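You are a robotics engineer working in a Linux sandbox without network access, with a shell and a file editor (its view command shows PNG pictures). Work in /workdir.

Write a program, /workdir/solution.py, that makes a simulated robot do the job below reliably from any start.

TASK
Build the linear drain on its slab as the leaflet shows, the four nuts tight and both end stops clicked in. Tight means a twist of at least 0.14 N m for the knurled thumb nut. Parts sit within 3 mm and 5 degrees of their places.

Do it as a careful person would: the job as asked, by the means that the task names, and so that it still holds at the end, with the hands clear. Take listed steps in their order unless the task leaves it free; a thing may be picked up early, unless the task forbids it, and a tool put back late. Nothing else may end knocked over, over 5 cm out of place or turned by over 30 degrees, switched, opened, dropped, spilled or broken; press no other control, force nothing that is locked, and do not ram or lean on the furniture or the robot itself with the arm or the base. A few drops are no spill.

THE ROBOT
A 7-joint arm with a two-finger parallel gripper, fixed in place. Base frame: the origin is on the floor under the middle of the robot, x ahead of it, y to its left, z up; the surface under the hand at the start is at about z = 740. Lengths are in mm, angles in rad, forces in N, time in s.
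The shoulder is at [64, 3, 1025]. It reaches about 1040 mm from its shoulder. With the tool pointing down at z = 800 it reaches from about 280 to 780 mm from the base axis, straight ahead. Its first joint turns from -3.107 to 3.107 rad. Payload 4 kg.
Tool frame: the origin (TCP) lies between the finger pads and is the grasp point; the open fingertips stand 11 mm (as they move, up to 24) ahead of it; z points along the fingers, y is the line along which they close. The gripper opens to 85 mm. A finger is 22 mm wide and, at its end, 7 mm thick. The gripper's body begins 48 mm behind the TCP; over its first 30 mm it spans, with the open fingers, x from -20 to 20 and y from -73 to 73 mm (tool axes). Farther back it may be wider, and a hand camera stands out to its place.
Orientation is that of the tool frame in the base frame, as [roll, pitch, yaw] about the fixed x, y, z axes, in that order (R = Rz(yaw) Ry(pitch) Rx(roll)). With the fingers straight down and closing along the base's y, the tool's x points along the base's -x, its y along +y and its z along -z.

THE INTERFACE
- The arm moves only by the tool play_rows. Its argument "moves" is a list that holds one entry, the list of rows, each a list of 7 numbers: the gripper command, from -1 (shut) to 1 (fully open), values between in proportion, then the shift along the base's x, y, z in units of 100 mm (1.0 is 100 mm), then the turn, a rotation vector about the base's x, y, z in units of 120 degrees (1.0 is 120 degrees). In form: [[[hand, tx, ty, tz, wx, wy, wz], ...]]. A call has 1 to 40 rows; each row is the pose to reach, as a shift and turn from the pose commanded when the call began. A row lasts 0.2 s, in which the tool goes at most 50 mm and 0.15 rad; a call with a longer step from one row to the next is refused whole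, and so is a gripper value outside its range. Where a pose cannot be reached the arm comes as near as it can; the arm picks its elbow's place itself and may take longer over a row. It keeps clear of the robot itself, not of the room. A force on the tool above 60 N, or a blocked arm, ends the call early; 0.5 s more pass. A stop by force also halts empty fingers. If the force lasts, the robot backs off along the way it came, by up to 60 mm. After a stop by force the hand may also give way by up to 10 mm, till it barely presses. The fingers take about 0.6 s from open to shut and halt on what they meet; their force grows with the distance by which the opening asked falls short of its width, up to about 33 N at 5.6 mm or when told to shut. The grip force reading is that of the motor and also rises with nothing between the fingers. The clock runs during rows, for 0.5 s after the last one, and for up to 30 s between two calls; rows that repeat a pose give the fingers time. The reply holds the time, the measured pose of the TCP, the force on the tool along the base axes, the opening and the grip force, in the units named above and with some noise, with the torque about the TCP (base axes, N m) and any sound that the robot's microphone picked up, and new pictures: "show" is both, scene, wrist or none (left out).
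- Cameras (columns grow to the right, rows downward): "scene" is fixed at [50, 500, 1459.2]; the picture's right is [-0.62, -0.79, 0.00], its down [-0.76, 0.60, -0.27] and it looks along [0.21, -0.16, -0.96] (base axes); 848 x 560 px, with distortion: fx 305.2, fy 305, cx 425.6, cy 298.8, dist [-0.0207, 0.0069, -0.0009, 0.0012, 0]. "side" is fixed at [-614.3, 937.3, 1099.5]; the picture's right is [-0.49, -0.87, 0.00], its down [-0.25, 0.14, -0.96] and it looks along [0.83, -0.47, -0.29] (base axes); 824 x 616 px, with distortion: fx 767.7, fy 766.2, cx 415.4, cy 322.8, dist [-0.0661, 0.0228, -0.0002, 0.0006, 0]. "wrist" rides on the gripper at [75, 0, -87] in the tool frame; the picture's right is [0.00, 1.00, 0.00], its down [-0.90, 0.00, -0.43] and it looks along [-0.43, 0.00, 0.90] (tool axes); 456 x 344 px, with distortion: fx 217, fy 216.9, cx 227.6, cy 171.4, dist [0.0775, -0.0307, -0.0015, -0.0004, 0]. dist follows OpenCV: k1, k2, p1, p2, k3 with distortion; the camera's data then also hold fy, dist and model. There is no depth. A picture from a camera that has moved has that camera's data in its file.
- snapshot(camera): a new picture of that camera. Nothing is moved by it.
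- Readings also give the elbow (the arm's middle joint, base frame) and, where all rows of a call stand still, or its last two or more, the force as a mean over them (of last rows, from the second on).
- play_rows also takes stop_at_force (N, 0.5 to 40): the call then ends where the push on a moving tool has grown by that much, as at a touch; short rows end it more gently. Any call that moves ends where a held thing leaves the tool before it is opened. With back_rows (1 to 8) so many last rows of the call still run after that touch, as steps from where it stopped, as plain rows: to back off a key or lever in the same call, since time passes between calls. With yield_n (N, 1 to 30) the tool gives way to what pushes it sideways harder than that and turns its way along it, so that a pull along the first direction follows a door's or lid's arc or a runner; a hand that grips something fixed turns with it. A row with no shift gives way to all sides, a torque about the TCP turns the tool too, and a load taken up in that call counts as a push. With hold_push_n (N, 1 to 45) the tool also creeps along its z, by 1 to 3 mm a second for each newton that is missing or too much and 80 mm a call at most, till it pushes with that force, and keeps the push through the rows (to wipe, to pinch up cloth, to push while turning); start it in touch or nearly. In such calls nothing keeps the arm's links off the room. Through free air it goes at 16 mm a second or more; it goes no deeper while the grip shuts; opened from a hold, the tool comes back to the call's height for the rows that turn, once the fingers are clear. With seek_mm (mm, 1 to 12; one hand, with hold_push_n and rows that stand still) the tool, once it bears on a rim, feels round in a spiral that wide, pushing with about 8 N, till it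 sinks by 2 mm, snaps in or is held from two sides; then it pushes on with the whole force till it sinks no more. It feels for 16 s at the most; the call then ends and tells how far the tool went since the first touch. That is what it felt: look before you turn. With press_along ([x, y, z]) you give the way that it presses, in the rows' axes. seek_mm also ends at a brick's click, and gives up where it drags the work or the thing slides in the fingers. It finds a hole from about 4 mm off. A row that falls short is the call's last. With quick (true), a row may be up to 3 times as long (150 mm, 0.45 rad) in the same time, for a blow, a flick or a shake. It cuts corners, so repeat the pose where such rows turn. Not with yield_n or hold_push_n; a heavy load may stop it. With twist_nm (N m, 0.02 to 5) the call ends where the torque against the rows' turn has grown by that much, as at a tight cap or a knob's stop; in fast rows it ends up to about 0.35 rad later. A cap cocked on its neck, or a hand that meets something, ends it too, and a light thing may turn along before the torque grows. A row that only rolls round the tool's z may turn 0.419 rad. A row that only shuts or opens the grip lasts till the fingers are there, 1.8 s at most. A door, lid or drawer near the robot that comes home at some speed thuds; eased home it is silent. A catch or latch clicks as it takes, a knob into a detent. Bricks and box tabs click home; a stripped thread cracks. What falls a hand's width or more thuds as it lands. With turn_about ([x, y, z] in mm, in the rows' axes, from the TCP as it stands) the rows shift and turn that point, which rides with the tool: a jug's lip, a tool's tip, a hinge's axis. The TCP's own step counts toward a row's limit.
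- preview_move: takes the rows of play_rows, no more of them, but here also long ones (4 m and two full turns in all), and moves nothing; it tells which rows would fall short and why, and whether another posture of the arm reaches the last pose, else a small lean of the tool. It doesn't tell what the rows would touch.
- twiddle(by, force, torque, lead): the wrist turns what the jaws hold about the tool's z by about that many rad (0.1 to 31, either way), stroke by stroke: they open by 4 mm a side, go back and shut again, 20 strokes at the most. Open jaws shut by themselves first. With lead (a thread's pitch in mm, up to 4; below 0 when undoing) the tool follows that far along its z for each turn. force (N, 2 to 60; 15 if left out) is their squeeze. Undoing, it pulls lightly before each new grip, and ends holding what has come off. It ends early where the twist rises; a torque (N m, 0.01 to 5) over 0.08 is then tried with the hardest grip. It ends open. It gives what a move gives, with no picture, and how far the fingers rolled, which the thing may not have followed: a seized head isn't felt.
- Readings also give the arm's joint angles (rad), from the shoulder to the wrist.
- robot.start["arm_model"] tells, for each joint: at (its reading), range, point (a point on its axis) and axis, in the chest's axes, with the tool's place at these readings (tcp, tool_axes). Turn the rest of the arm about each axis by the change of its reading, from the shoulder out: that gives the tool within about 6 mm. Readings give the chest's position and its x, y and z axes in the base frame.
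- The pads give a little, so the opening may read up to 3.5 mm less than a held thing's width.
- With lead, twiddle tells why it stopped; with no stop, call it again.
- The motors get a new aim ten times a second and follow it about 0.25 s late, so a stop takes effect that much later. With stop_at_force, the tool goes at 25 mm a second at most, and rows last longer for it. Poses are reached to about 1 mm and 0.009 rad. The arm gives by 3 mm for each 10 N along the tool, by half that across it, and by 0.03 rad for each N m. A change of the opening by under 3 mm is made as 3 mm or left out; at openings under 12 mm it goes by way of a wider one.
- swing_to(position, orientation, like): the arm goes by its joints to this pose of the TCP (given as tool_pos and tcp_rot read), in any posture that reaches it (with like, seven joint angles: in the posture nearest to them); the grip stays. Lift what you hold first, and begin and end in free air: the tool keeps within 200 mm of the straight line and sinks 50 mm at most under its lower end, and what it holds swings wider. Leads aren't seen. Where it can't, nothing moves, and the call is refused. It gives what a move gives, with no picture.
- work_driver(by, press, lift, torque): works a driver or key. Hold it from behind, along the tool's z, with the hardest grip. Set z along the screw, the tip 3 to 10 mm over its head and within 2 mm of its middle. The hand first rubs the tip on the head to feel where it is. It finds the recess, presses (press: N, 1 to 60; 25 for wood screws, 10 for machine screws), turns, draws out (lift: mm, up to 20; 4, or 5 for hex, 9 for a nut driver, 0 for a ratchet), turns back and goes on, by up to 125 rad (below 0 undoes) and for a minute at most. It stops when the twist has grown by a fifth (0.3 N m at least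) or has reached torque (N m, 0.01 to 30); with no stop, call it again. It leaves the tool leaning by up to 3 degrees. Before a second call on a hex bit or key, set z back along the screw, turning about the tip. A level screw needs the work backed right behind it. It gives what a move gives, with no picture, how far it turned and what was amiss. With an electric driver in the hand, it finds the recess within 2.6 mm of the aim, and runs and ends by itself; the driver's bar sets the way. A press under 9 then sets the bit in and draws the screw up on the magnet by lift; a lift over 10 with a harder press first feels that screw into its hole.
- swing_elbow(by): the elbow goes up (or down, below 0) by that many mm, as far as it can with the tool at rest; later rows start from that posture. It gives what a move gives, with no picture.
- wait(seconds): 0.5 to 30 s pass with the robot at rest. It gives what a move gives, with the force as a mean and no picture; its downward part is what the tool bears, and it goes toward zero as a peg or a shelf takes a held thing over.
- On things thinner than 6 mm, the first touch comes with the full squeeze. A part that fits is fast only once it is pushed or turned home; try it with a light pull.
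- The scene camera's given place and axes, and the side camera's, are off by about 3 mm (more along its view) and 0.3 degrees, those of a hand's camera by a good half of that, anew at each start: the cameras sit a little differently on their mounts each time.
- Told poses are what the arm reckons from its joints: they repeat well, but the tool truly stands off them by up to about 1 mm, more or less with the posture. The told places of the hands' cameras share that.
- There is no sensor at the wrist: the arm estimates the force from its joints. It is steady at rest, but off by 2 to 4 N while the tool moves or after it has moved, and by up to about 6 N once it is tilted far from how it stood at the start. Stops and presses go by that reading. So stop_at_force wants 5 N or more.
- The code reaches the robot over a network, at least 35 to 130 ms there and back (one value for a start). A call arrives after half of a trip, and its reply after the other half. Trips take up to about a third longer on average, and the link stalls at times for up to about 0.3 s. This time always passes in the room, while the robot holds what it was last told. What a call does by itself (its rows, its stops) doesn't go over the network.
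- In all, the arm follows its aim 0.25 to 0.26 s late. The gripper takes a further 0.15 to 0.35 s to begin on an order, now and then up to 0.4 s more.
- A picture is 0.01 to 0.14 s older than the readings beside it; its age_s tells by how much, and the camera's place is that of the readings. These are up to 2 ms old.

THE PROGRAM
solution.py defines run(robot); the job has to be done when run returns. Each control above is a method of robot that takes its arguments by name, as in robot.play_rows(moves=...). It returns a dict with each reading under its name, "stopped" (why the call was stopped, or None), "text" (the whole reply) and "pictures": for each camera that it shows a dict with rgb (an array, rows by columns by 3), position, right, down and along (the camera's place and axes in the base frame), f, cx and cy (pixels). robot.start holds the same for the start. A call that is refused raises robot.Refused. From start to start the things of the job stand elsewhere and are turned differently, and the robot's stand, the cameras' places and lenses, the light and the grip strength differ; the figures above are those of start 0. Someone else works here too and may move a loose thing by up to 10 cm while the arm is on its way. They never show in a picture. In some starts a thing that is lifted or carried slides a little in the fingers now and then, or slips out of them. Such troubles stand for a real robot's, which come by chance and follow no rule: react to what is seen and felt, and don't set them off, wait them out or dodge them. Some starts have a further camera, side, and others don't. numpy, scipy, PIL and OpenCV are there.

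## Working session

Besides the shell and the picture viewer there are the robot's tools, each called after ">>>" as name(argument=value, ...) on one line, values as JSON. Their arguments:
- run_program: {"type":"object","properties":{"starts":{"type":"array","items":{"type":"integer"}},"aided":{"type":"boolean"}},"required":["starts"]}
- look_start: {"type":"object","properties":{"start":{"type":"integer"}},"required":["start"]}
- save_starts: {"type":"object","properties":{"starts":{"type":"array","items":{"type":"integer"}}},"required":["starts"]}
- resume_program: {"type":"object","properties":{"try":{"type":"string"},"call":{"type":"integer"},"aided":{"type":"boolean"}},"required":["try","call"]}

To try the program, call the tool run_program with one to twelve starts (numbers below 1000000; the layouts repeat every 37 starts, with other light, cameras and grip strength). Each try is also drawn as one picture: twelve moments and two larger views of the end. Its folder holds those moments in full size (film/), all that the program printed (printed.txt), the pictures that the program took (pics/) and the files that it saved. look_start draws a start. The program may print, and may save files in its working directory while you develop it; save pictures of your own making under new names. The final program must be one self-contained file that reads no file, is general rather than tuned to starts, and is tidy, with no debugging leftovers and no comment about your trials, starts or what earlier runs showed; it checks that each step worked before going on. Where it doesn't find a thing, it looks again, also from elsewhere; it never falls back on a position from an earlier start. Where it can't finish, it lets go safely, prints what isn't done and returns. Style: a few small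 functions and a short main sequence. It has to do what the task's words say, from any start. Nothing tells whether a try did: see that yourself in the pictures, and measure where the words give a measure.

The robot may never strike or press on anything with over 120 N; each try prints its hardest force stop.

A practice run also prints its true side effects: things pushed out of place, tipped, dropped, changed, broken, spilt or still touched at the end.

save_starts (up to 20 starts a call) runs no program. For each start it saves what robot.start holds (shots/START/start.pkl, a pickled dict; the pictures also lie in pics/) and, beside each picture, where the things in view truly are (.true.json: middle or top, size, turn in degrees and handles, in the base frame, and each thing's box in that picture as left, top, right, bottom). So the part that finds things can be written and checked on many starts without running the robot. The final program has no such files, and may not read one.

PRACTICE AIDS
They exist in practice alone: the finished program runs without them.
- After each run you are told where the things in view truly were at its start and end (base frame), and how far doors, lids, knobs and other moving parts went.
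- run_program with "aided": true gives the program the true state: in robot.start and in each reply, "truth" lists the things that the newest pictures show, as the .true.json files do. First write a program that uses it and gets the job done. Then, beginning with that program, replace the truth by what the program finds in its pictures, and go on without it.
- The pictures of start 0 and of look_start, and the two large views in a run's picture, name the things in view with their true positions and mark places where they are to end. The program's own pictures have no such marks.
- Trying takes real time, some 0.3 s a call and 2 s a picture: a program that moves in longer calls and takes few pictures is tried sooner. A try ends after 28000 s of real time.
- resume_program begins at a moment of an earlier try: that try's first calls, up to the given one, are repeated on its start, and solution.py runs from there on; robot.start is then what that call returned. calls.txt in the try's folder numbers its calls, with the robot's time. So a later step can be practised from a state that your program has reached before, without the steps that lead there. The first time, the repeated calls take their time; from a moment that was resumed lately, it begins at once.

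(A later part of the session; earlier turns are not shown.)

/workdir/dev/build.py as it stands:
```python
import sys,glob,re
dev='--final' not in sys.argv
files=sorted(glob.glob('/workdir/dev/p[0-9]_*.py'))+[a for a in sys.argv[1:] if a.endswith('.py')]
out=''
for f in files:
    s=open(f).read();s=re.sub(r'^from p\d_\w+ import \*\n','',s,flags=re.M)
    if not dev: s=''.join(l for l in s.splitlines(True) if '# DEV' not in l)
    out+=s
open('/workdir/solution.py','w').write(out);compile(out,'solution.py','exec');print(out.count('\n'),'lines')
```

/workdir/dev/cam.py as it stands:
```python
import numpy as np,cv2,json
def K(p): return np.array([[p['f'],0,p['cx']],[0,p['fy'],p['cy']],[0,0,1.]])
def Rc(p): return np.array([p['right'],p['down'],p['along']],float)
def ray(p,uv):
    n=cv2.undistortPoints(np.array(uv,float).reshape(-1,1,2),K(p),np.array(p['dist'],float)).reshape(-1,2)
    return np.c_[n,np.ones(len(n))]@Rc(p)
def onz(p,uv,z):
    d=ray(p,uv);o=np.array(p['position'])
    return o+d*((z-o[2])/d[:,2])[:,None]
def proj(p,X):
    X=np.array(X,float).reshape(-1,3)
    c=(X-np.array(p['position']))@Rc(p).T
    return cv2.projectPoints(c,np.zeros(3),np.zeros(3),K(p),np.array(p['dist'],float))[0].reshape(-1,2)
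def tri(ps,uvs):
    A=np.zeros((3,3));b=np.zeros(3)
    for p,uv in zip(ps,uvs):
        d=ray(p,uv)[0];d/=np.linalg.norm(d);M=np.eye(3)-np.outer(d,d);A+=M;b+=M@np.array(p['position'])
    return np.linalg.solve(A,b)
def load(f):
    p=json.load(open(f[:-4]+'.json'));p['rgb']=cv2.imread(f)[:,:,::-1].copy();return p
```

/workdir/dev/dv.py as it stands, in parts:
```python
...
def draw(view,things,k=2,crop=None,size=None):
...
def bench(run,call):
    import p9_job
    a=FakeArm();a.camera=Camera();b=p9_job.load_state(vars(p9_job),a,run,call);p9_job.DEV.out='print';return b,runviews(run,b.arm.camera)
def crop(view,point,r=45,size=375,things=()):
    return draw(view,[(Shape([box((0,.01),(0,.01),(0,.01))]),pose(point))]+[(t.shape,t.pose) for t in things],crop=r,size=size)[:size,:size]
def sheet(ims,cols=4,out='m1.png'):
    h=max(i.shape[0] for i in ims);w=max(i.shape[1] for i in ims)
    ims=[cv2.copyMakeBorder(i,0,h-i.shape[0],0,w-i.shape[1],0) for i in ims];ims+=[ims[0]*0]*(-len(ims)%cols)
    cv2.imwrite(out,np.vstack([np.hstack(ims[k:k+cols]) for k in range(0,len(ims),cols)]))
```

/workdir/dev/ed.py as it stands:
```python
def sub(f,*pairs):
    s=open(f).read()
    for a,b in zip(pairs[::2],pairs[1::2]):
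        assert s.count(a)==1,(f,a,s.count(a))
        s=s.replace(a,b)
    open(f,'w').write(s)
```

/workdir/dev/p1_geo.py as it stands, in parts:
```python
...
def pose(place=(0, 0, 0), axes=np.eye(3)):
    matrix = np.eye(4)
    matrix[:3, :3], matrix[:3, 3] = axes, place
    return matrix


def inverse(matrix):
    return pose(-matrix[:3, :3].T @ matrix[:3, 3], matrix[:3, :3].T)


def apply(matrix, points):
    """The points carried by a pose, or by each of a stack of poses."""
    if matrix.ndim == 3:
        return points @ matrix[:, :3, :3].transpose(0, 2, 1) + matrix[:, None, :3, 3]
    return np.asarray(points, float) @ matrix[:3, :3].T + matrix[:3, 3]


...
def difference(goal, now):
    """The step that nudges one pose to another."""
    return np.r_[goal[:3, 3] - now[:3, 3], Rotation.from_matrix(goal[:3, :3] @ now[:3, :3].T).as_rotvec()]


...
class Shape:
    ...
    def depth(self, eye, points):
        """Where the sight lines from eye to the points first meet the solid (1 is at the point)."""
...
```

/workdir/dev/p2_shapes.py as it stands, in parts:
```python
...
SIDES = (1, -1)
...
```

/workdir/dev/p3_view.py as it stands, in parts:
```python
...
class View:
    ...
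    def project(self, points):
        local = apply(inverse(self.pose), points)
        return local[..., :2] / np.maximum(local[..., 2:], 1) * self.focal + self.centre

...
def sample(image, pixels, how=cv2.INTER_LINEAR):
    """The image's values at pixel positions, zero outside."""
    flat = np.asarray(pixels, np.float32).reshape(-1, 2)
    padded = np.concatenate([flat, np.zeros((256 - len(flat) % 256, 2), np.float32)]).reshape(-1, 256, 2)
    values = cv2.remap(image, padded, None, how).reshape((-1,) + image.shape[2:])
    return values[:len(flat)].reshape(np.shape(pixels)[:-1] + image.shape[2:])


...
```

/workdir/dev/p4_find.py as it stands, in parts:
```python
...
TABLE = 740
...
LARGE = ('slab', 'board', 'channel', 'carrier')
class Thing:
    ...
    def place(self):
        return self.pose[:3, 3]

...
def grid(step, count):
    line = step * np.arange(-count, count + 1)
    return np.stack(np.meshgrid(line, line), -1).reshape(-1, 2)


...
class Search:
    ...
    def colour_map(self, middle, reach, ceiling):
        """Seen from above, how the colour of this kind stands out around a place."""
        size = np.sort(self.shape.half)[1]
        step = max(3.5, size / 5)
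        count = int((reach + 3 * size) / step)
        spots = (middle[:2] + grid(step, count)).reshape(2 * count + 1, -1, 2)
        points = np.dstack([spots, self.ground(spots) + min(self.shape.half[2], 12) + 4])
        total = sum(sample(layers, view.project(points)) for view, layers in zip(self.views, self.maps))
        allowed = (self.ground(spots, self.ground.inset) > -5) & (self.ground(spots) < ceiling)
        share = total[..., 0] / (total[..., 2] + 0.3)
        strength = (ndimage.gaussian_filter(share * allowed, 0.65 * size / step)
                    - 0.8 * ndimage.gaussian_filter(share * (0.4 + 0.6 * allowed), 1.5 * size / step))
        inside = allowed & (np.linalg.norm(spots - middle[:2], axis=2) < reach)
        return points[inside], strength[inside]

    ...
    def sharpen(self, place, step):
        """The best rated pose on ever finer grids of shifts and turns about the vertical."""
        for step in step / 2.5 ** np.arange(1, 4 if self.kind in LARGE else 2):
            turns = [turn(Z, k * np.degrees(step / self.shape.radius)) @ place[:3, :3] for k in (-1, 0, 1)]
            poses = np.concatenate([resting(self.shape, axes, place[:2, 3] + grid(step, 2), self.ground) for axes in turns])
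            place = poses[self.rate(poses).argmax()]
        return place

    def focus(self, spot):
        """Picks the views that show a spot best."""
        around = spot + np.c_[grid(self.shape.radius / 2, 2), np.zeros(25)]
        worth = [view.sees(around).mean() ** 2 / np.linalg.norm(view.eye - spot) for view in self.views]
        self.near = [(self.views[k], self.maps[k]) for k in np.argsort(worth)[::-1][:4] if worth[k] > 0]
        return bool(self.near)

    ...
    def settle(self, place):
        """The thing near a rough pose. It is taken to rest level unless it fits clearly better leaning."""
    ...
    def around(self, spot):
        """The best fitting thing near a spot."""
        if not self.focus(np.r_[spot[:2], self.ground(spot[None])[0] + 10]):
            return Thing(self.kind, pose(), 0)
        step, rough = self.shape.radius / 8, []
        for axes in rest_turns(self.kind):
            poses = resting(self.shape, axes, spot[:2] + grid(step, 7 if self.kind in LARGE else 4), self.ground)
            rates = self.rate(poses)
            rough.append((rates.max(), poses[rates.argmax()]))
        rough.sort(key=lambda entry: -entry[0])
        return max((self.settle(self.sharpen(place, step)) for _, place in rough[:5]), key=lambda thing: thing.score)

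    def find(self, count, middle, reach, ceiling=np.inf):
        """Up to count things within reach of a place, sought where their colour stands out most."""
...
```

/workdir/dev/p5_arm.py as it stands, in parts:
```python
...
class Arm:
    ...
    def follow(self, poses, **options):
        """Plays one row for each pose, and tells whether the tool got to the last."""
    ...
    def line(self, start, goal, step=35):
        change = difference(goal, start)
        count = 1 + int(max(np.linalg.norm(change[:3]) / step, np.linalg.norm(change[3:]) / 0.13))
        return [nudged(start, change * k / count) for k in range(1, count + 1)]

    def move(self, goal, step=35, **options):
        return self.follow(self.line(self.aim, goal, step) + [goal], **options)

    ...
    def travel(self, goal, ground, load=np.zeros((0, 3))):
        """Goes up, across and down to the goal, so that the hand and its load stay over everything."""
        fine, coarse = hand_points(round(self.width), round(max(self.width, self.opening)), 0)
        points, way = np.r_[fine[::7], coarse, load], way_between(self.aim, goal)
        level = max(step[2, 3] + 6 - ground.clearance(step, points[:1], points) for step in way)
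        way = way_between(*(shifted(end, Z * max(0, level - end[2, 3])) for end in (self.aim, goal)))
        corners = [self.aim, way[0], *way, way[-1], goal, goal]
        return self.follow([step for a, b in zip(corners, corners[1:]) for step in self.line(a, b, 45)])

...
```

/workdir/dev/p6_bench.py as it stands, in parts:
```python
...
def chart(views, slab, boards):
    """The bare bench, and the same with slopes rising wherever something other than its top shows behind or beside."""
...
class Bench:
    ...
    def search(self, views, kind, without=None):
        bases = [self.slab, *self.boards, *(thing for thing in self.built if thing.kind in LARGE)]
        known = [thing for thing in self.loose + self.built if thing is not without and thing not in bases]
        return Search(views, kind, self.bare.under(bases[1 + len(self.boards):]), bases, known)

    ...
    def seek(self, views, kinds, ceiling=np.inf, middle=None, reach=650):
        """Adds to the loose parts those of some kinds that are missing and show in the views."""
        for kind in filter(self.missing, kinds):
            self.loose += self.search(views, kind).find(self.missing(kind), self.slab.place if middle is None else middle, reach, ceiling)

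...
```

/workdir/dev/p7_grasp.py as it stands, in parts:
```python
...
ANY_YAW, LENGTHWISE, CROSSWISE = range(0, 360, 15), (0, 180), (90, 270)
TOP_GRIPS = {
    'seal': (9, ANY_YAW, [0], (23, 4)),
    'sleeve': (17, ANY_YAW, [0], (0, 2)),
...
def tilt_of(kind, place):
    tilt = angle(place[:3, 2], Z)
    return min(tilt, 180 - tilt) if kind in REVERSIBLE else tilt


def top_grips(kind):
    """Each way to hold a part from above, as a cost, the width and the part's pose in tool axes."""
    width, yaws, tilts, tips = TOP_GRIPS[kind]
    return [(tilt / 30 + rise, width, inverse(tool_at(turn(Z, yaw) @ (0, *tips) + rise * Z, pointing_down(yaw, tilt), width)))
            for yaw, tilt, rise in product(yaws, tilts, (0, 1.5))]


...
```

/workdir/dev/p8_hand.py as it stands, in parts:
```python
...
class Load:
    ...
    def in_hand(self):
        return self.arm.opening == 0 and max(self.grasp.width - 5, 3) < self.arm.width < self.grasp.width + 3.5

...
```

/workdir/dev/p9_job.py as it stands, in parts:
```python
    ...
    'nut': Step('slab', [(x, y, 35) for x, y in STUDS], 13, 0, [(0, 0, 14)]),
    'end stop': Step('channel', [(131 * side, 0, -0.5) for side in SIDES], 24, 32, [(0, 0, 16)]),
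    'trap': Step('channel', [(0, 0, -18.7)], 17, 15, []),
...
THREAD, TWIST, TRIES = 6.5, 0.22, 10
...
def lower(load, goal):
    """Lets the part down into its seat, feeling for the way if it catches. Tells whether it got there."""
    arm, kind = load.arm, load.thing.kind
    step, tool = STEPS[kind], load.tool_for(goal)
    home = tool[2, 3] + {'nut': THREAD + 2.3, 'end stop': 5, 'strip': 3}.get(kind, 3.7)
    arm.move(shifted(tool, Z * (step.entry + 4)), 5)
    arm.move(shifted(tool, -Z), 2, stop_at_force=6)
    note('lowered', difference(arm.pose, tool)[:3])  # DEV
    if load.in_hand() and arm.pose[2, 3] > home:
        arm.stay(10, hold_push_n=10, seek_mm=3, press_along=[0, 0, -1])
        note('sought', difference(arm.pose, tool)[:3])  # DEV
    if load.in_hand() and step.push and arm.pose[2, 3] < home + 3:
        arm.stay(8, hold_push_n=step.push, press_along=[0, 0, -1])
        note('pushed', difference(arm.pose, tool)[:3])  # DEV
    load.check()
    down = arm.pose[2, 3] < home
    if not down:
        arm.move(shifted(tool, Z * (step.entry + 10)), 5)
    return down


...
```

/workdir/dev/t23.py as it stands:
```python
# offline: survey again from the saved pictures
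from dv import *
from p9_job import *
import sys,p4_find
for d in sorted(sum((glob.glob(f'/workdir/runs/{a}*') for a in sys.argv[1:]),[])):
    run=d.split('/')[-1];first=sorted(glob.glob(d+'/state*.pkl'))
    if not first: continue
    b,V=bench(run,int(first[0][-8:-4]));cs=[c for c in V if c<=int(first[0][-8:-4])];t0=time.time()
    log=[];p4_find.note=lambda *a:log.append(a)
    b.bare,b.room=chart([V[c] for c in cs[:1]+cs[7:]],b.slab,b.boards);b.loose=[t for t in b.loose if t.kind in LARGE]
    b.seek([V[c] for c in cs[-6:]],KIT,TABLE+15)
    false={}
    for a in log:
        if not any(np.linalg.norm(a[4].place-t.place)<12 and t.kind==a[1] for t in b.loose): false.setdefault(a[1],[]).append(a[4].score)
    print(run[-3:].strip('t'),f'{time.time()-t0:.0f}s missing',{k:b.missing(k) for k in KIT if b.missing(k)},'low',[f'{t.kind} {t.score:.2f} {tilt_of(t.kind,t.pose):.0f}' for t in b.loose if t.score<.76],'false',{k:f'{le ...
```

View /workdir/dev/m1.png

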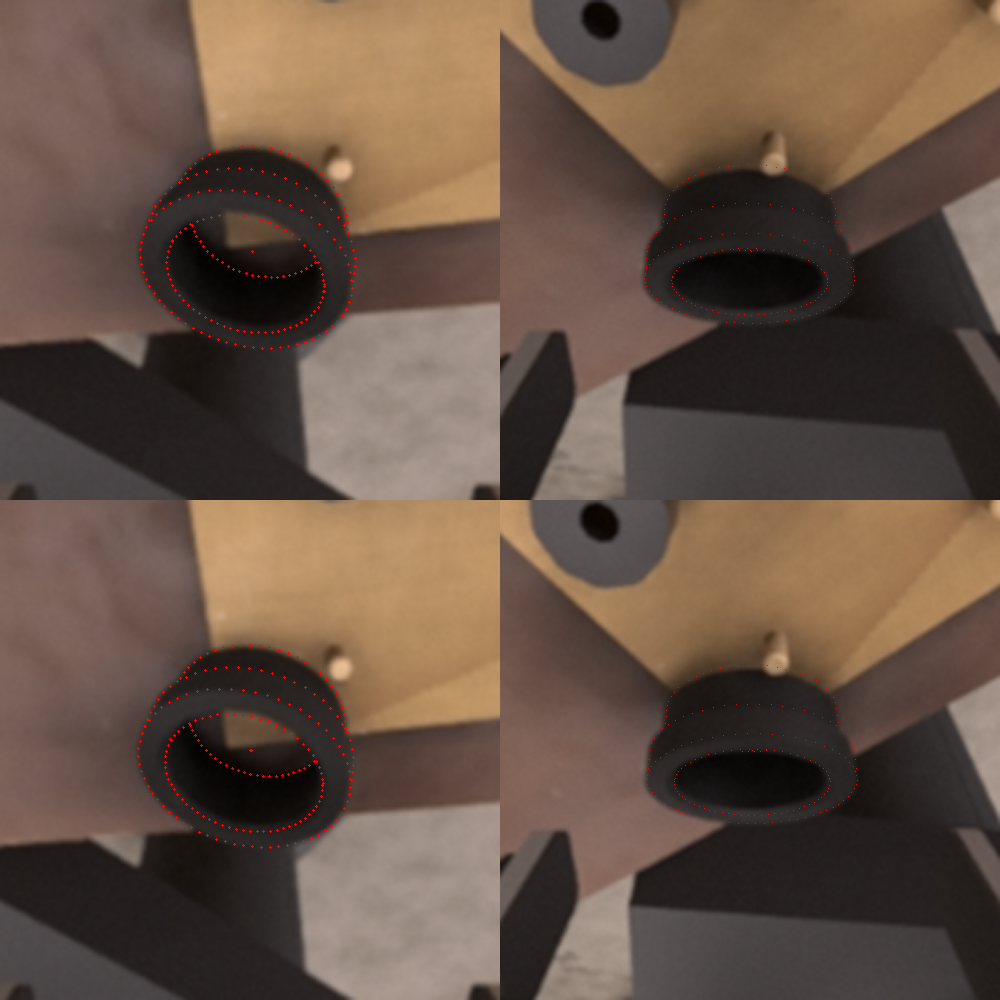

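```bash
cd /workdir/dev; cat > e1.py <<'E'
from ed import sub
sub('p9_job.py', "(131 * side, 0, -0.5) for side in SIDES], 24, 32", "(131 * side, 0, 1.5) for side in SIDES], 22, 32",
    "{'nut': THREAD + 2.3, 'end stop': 5, 'strip': 3}", "{'nut': THREAD + 2.3, 'strip': 3}")
sub('p7_grasp.py', "'seal': (9, ANY_YAW, [0], (23, 4))", "'seal': (9, ANY_YAW, [0, 12, -12, -20], (23, 4))",
    "(tilt / 30 + rise, width,", "(abs(tilt) / 30 + rise, width,")
sub('p8_hand.py', """        return self.arm.opening == 0 and max(self.grasp.width - 5, 3) < self.arm.width < self.grasp.width + 3.5""",
"""        least = 0.4 * self.grasp.width if self.thing.kind == 'seal' else self.grasp.width - 5
        return self.arm.opening == 0 and least < self.arm.width < self.grasp.width + 3.5""")
sub('p5_arm.py', """        return self.follow([step for a, b in zip(corners, corners[1:]) for step in self.line(a, b, 45)])""",
"""        if self.follow([step for a, b in zip(corners, corners[1:]) for step in self.line(a, b, 45)]):
            return True
        return not self.reply['stopped'] and np.linalg.norm(difference(goal, self.pose)) < 25 and self.move(goal, 8)""")
E
python3 e1.py; python3 t22.py 019_start69 018_start53; cat > t25.py <<'E'
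from dv import *
from p9_job import *
import p4_find
b,V=bench('019_start73',31)
for t in b.loose: print(t, apply(inverse(b.slab.pose),t.place).round())
cs=[c for c in sorted(V) if c<=31][-6:]
ims=[draw(V[c],[(t.shape,t.pose) for t in b.loose if t.kind not in LARGE],1.4) for c in cs]
sheet(ims,2)
E
python3 t25.py
```

```text
53 8s sleeve:90>0(5.4@[484 -121]) sleeve:90>0(4.1@[484 -121]) nut:90>0(3.3@[484 -121])
69 6s sleeve:90>0(4.3@[473 11]) nut:90>90(8.8@[473 -110]) nut:90>0(3.4@[473 22])
<channel [ -6.6 771.1 779.4] z[ 0. -0.  1.] x44.8 s1.05> [-359.  -11.   20.]
<carrier [ 77.7 686.6 755.6] z[0. 0. 1.] x44.8 s1.03> [-240.  -11.   -4.]
<sleeve [610.8 234.  748.2] z[ 0.72 -0.7  -0.  ] x135.7 s0.94> [457.  49. -11.]
<sleeve [533.  293.  767.3] z[ 0. -0.  1.] x0.6 s0.98> [360.  35.   8.]
<sleeve [260.1 261.7 748.2] z[-0.94  0.35 -0.  ] x-20.6 s0.89> [ 190. -181.  -11.]
<sleeve [481.2 149.5 767.3] z[ 0. -0.  1.] x134.6 s0.93> [ 425. -103.    8.]
<sieve [516.7 190.6 766.3] z[ 0. -0.  1.] x-4.5 s0.91> [421. -49.   7.]
<bridge [561.4 258.6 765.2] z[-0. -0.  1.] x134.9 s0.80> [405.  31.   6.]
<bridge [308.3 219.4 761.8] z[-0.05 -0.27  0.96] x164.8 s0.65> [ 254. -176.    2.]
<strip [506.1 428.2 757.3] z[ 0. -0.  1.] x44.9 s1.03> [245. 111.  -2.]
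<strip [558.9 375.  757.2] z[ 0. -0.  1.] x44.9 s0.99> [320. 111.  -2.]
<strip [611.8 321.8 757.2] z[ 0. -0.  1.] x45.0 s1.00> [395. 111.  -2.]
<trap [452.6 269.3 765. ] z[-0.  0.  1.] x5.1 s0.95> [320. -39.   5.]
<seal [399.7 322.5 762.6] z[-0. -0.  1.] x60.5 s0.90> [245. -39.   3.]
<end stop [441.9 379.1 767.3] z[ 0. -0.  1.] x134.6 s0.86> [235.  31.   8.]
<end stop [482.5 338.4 769.4] z[ 0.01 -0.01  1.  ] x135.0 s0.85> [292.  31.  10.]
<nut [386.7 243.3 765.4] z[ 0. -0.  1.] x124.6 s0.89> [ 292. -104.    6.]
<nut [410.6 207.6 762.6] z[-0.03  1.    0.  ] x-178.2 s0.80> [ 335. -112.    3.]
<nut [320.4 330.  753.4] z[-0. -0. -1.] x-179.8 s0.74> [184. -90.  -6.]
<nut [201.2 254.2 750.8] z[ 0.66 -0.7  -0.26] x135.4 s0.73> [ 154. -228.   -9.]
```

View /workdir/dev/m1.png

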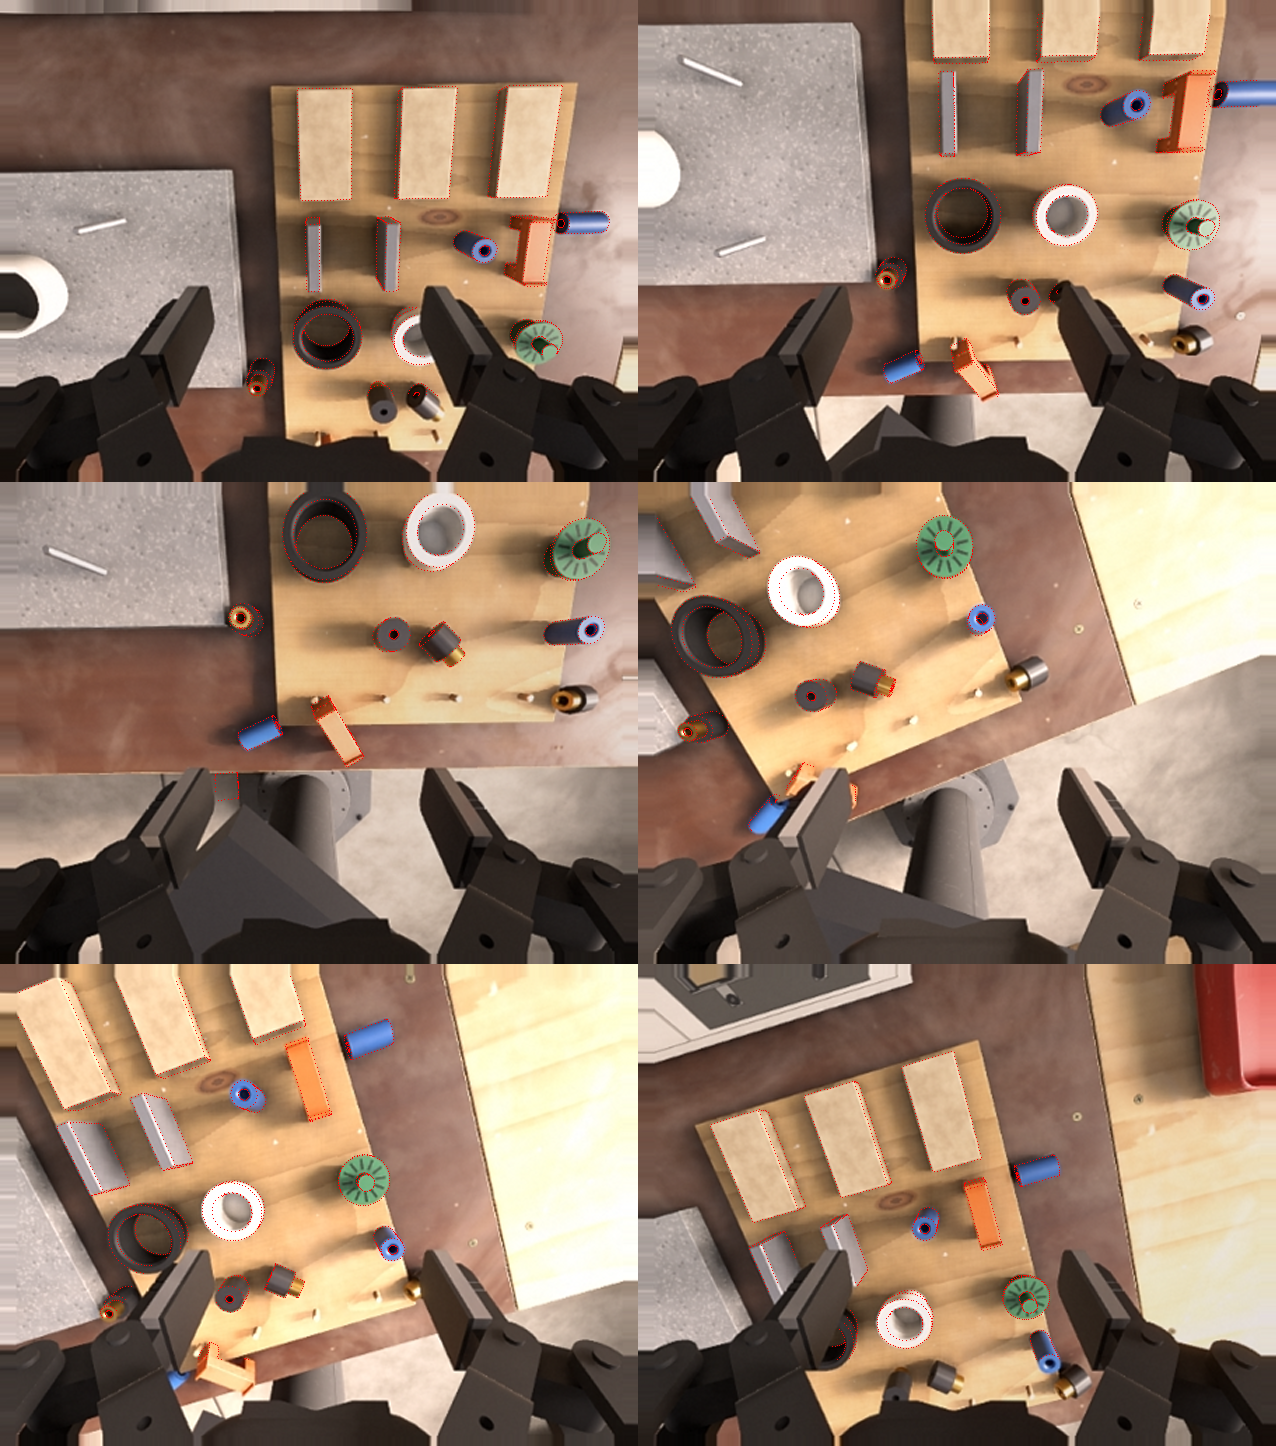

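```bash
cd /workdir/dev; cat > t26.py <<'E'
from dv import *
from p9_job import *
import p4_find
b,V=bench('019_start73',31)
cs=[c for c in sorted(V) if c<=31][-6:]
b.loose=[t for t in b.loose if t.kind!='nut']
s=b.search([V[c] for c in cs],'nut')
f=s.find(4,b.slab.place,650,TABLE+15)
spot=apply(b.slab.pose,(432,-158,0))
s=b.search([V[c] for c in cs],'nut')
t=s.around(spot);print(t,apply(inverse(b.slab.pose),t.place))
ims=[]
for v,l in s.near:
    ims.append(crop(v,t.place,35,300,[t]))
for v,l in s.near:
    import copy
    w=copy.copy(v);w.rgb=l*255*(1,1,.3)
    ims.append(crop(w,t.place,35,300,[]))
sheet(ims,4)
E
python3 t26.py
```

```text
found nut [208.98 250.91 755.29] 0.38 <nut [201. 254.2 750.4] z[0.66 -0.7 -0.27] x135.5 s0.68>
found nut [250.98 201.91 755.29] 0.34 <nut [247.9 206.1 755.2] z[-0.39 0.31 0.87] x147.4 s0.47>
found nut [387.48 240.41 767.29] 0.34 <nut [386.7 243.3 765.4] z[0. -0. 1.] x143.3 s0.89>
found nut [415.48 212.41 767.29] 0.34 <nut [410.6 207.6 762.6] z[-0.03 1. 0.] x-178.2 s0.80>
found nut [236.98 219.41 755.29] 0.33 <nut [247.8 206.4 755.3] z[-0.38 0.29 0.88] x153.6 s0.46>
found nut [219.48 240.41 755.29] 0.32 <nut [221.1 235.8 754.5] z[0.18 -0.26 0.95] x-63.0 s0.45>
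found nut [338.48 124.91 755.29] 0.27 <nut [332.8 121.7 755.] z[-0.2 0.45 0.87] x120.8 s0.43>
found nut [639.48 446.91 755.29] 0.25 <nut [643.5 457.4 754.] z[-0.64 -0.63 -0.45] x34.0 s0.58>
found nut [415.48 432.91 755.29] 0.24 <nut [409.7 429. 768.2] z[0.68 -0.67 -0.29] x134.5 s0.33>
found nut [331.48 327.91 755.29] 0.24 <nut [320.4 330. 753.4] z[-0. -0. -1.] x-179.8 s0.74>
found nut [236.98 205.41 755.29] 0.23 <nut [247.8 206.1 755.1] z[-0.39 0.31 0.87] x147.4 s0.47>
found nut [233.48 233.41 755.29] 0.23 <nut [221.6 235.9 755.1] z[0.19 -0.23 0.96] x-57.1 s0.44>
found nut [621.98 464.41 755.29] 0.23 <nut [630.6 470.6 753.7] z[-0.64 -0.63 -0.44] x50.7 s0.68>
found nut [649.98 436.41 755.29] 0.22 <nut [653. 447.5 754.1] z[-0.64 -0.63 -0.45] x33.7 s0.73>
<nut [457.2 100.1 755.6] z[ 0.63 -0.64 -0.43] x112.7 s0.79> [ 443.57 -154.75   -4.19]
```

View /workdir/dev/m1.png

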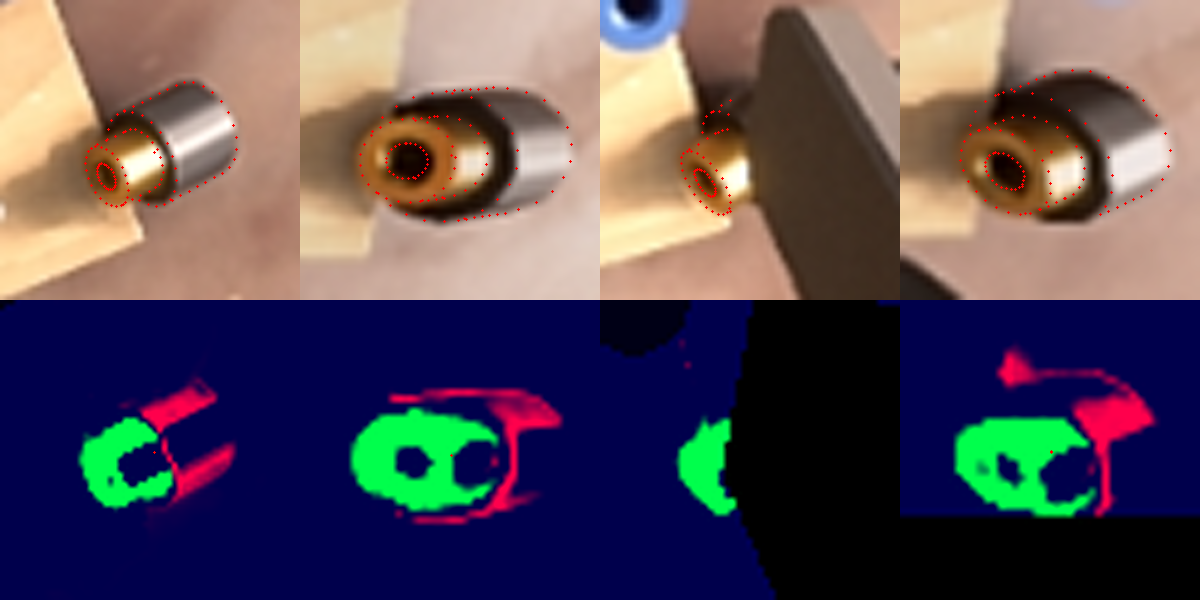

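```bash
cd /workdir/dev; nproc; cat > e2.py <<'E'
from ed import sub
sub('p4_find.py', "share = total[..., 0] / (total[..., 2] + 0.3)", "share = total @ (0.4, 0.6, 0) / (total[..., 2] + 0.3)")
E
python3 e2.py; cat > t27.py <<'E'
from dv import *
from p9_job import *
import sys,p4_find
def brass(s,t):
    s.focus(t.place);h=n=0
    for view,layers in s.near:
        eye=apply(inverse(t.pose),view.eye);first=t.shape.depth(eye,t.shape.probes);ins=np.isfinite(first)
        P=eye+(t.shape.probes-eye)*np.where(ins,first,1)[:,None];seen=sample(layers,view.project(apply(t.pose,P)));m=ins&(P[:,2]<-4.1)
        h+=seen[m,1].sum();n+=seen[m,2].sum()
    return h,n
for d in sorted(sum((glob.glob(f'/workdir/runs/{a}*') for a in sys.argv[1:]),[])):
    run=d.split('/')[-1];first=sorted(glob.glob(d+'/state*.pkl'))
    if not first: continue
    b,V=bench(run,int(first[0][-8:-4]));cs=[c for c in V if c<=int(first[0][-8:-4])];t0=time.time()
    log=[];p4_find.note=lambda *a:log.append(a)
    b.bare,b.room=chart([V[c] for c in cs[:1]+cs[7:]],b.slab,b.boards);b.loose=[t for t in b.loose if t.kind!='nut']
    vs=[V[c] for c in cs[-6:]];s0=b.search(vs,'nut')
    b.seek(vs,['nut'],TABLE+15)
    print(run[-2:],'min inset',min(b.bare(t.place[None],b.bare.inset)[0] for t in b.loose if t.kind!='nut').round(),' | '.join('%s%.2f t%.0f i%.0f b%.0f/%.0f'%('*'*(a[4] in b.loose),a[4].score,tilt_of('nut',a[4].pose),b.bare(a[4].place[None],b.bare.inset)[0],*brass(s0,a[4])) for a in log if a[4].score>.5),len(log),flush=True)
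E
(python3 t27.py 018_start5 > o1.txt &  python3 t27.py 019_start6 > o2.txt & python3 t27.py 018_start6 019_start7 > o3.txt & python3 t27.py 017 > o4.txt; wait); cat o1.txt o2.txt o3.txt o4.txt
```

```text
2
50 min inset 53.0 0.71 t90 i120 b73/80 | *0.82 t0 i113 b0/1 | *0.84 t0 i112 b0/2 | *0.71 t90 i120 b73/80 | *0.80 t0 i115 b6/9 15
51 min inset 41.0 *0.90 t0 i119 b0/1 | *0.86 t0 i125 b5/9 | *0.88 t0 i126 b0/3 | *0.62 t90 i176 b45/73 15
52 min inset 40.0 *0.88 t90 i114 b101/120 | *1.02 t0 i125 b0/1 | *1.02 t0 i129 b5/10 | *1.02 t0 i129 b1/3 4
53 min inset 42.0 *0.89 t90 i133 b45/57 | *1.03 t0 i125 b0/1 | *1.02 t0 i117 b8/13 | *1.00 t0 i128 b3/4 4
54 min inset 21.0 *0.94 t0 i124 b0/3 | *0.94 t0 i127 b0/0 | *0.94 t0 i127 b7/11 | *0.88 t0 i118 b5/8 8
55 min inset 13.0 *0.97 t0 i126 b8/12 | *1.01 t0 i115 b1/2 | *1.00 t0 i126 b2/4 | 0.76 t90 i98 b56/79 | *0.76 t90 i98 b53/76 5
56 min inset 25.0 *0.83 t90 i78 b59/76 | *0.97 t0 i124 b4/6 | *1.01 t0 i129 b1/3 | *0.96 t0 i122 b0/0 4
57 min inset 19.0 *0.99 t0 i110 b0/0 | *0.95 t0 i112 b3/8 | *0.98 t0 i115 b1/4 | *0.96 t0 i113 b7/10 4
58 min inset 21.0 *0.72 t180 i145 b108/155 | *0.77 t90 i73 b84/133 | *0.99 t0 i125 b0/2 | *0.99 t0 i116 b0/3 | 0.72 t180 i145 b108/155 15
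59 min inset 27.0 *0.91 t0 i118 b0/1 | *0.88 t0 i126 b2/8 | *0.88 t0 i125 b0/2 | *0.69 t90 i131 b52/98 | 0.69 t90 i131 b54/99 15
62 min inset 21.0 *0.92 t0 i115 b4/8 | *0.91 t0 i120 b5/11 | *0.95 t0 i105 b0/4 | *0.94 t0 i101 b0/1 4
63 min inset 1.0 *0.93 t0 i122 b0/1 | *0.92 t0 i128 b6/9 | *0.91 t0 i132 b0/2 | *0.88 t0 i119 b6/8 6
64 min inset 59.0 *0.82 t90 i97 b62/66 | *0.84 t0 i129 b5/10 | *0.86 t0 i125 b0/2 | 0.75 t90 i124 b30/53 | *0.75 t90 i124 b30/53 | 0.75 t90 i124 b30/54 15
65 min inset 12.0 *0.95 t0 i119 b0/0 | *0.97 t0 i117 b0/0 | *0.94 t0 i108 b5/8 | *0.72 t90 i126 b32/63 | 0.72 t90 i126 b32/63 15
66 min inset 29.0 *0.88 t90 i86 b113/118 | *0.82 t90 i117 b89/104 | *0.93 t0 i125 b4/10 | *0.95 t0 i125 b0/2 4
67 min inset 19.0 *0.94 t0 i125 b0/0 | *0.94 t0 i119 b9/11 | *0.98 t0 i119 b6/8 | *0.95 t0 i121 b2/4 4
68 min inset 47.0 *1.01 t0 i122 b0/1 | *0.83 t90 i124 b43/55 | *1.00 t0 i122 b5/7 | *1.02 t0 i119 b0/0 4
69 min inset 32.0 *0.94 t0 i115 b0/2 | *0.92 t0 i102 b0/3 | 0.69 t90 i94 b41/72 | *0.93 t0 i114 b0/0 | 0.69 t90 i94 b41/71 | *0.69 t90 i94 b41/71 | 0.67 t114 i-7 b0/7 15
60 min inset 12.0 *0.96 t0 i115 b2/2 | *0.89 t0 i119 b7/11 | *0.69 t90 i53 b32/37 | *0.93 t0 i118 b3/4 15
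61 min inset 35.0 *0.81 t90 i115 b96/99 | *0.67 t109 i76 b78/99 | 0.67 t109 i76 b78/99 | *0.88 t0 i105 b0/1 | *0.83 t0 i115 b8/11 | 0.67 t109 i76 b80/101 | 0.61 t109 i7 b0/1 15
70 min inset 19.0 *0.92 t0 i129 b1/2 | *0.93 t0 i126 b2/4 | *0.89 t0 i118 b7/11 | *0.84 t0 i122 b10/14 5
71 min inset 11.0 *0.90 t0 i112 b4/11 | *0.93 t0 i121 b0/0 | *0.73 t90 i86 b30/63 | *0.71 t90 i73 b72/121 | 0.71 t90 i73 b71/120 | 0.63 t106 i-2 b0/0 14
72 min inset 47.0 *0.86 t90 i125 b48/62 | *1.03 t0 i125 b0/0 | *0.99 t0 i127 b8/11 | *0.98 t0 i116 b10/13 4
73 min inset 57.0 *0.79 t116 i69 b108/140 | *0.74 t180 i147 b110/164 | *0.81 t90 i117 b64/72 | 0.68 t105 i12 b0/1 | *0.89 t0 i126 b0/1 | 0.58 t117 i-9 b0/0 | 0.68 t116 i-11 b0/0 | 0.73 t116 i-10 b0/0 15
t0 min inset 7.0 *0.78 t90 i88 b76/87 | *0.61 t90 i70 b0/2 | *0.85 t0 i66 b10/27 | 0.51 t25 i26 b0/0 14
```

```bash
cd /workdir/dev; cat > e3.py <<'E'
from ed import sub
sub('p4_find.py', """        return max((self.settle(self.sharpen(place, step)) for _, place in rough[:5]), key=lambda thing: thing.score)
""", """        things = [self.settle(self.sharpen(place, step)) for _, place in rough[:5]]
        return max(filter(self.credible, things), key=lambda thing: thing.score, default=Thing(self.kind, pose(), 0))

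    def credible(self, thing):
        \"\"\"A nut that does not stand upright has to show its brass stem.\"\"\"
        stem = apply(thing.pose, np.c_[grid(4, 1), np.full(9, -9)])
        seen = sum(sample(layers, view.project(stem)).sum(0) for view, layers in self.near)
        return thing.kind != 'nut' or thing.pose[2, 2] > 0.8 or seen[1] > 0.15 * seen[2] + 0.5
""")
sub('t23.py', "false.setdefault(a[1],[]).append(a[4].score)", "false.setdefault(a[1],[]).append((a[4].score,b.bare(a[4].place[None],b.bare.inset)[0]))",
 "f'{len(v)}x{max(v):.2f}'", "f'{len(v)}x{max(v)[0]:.2f}@{max(v)[1]:.0f}'")
E
python3 e3.py; python3 build.py; (python3 t23.py 018 > o1.txt 2>&1 &  python3 t23.py 019 > o2.txt 2>&1 &) ; sleep 1; echo started
```

```text
1397 lines
started
```

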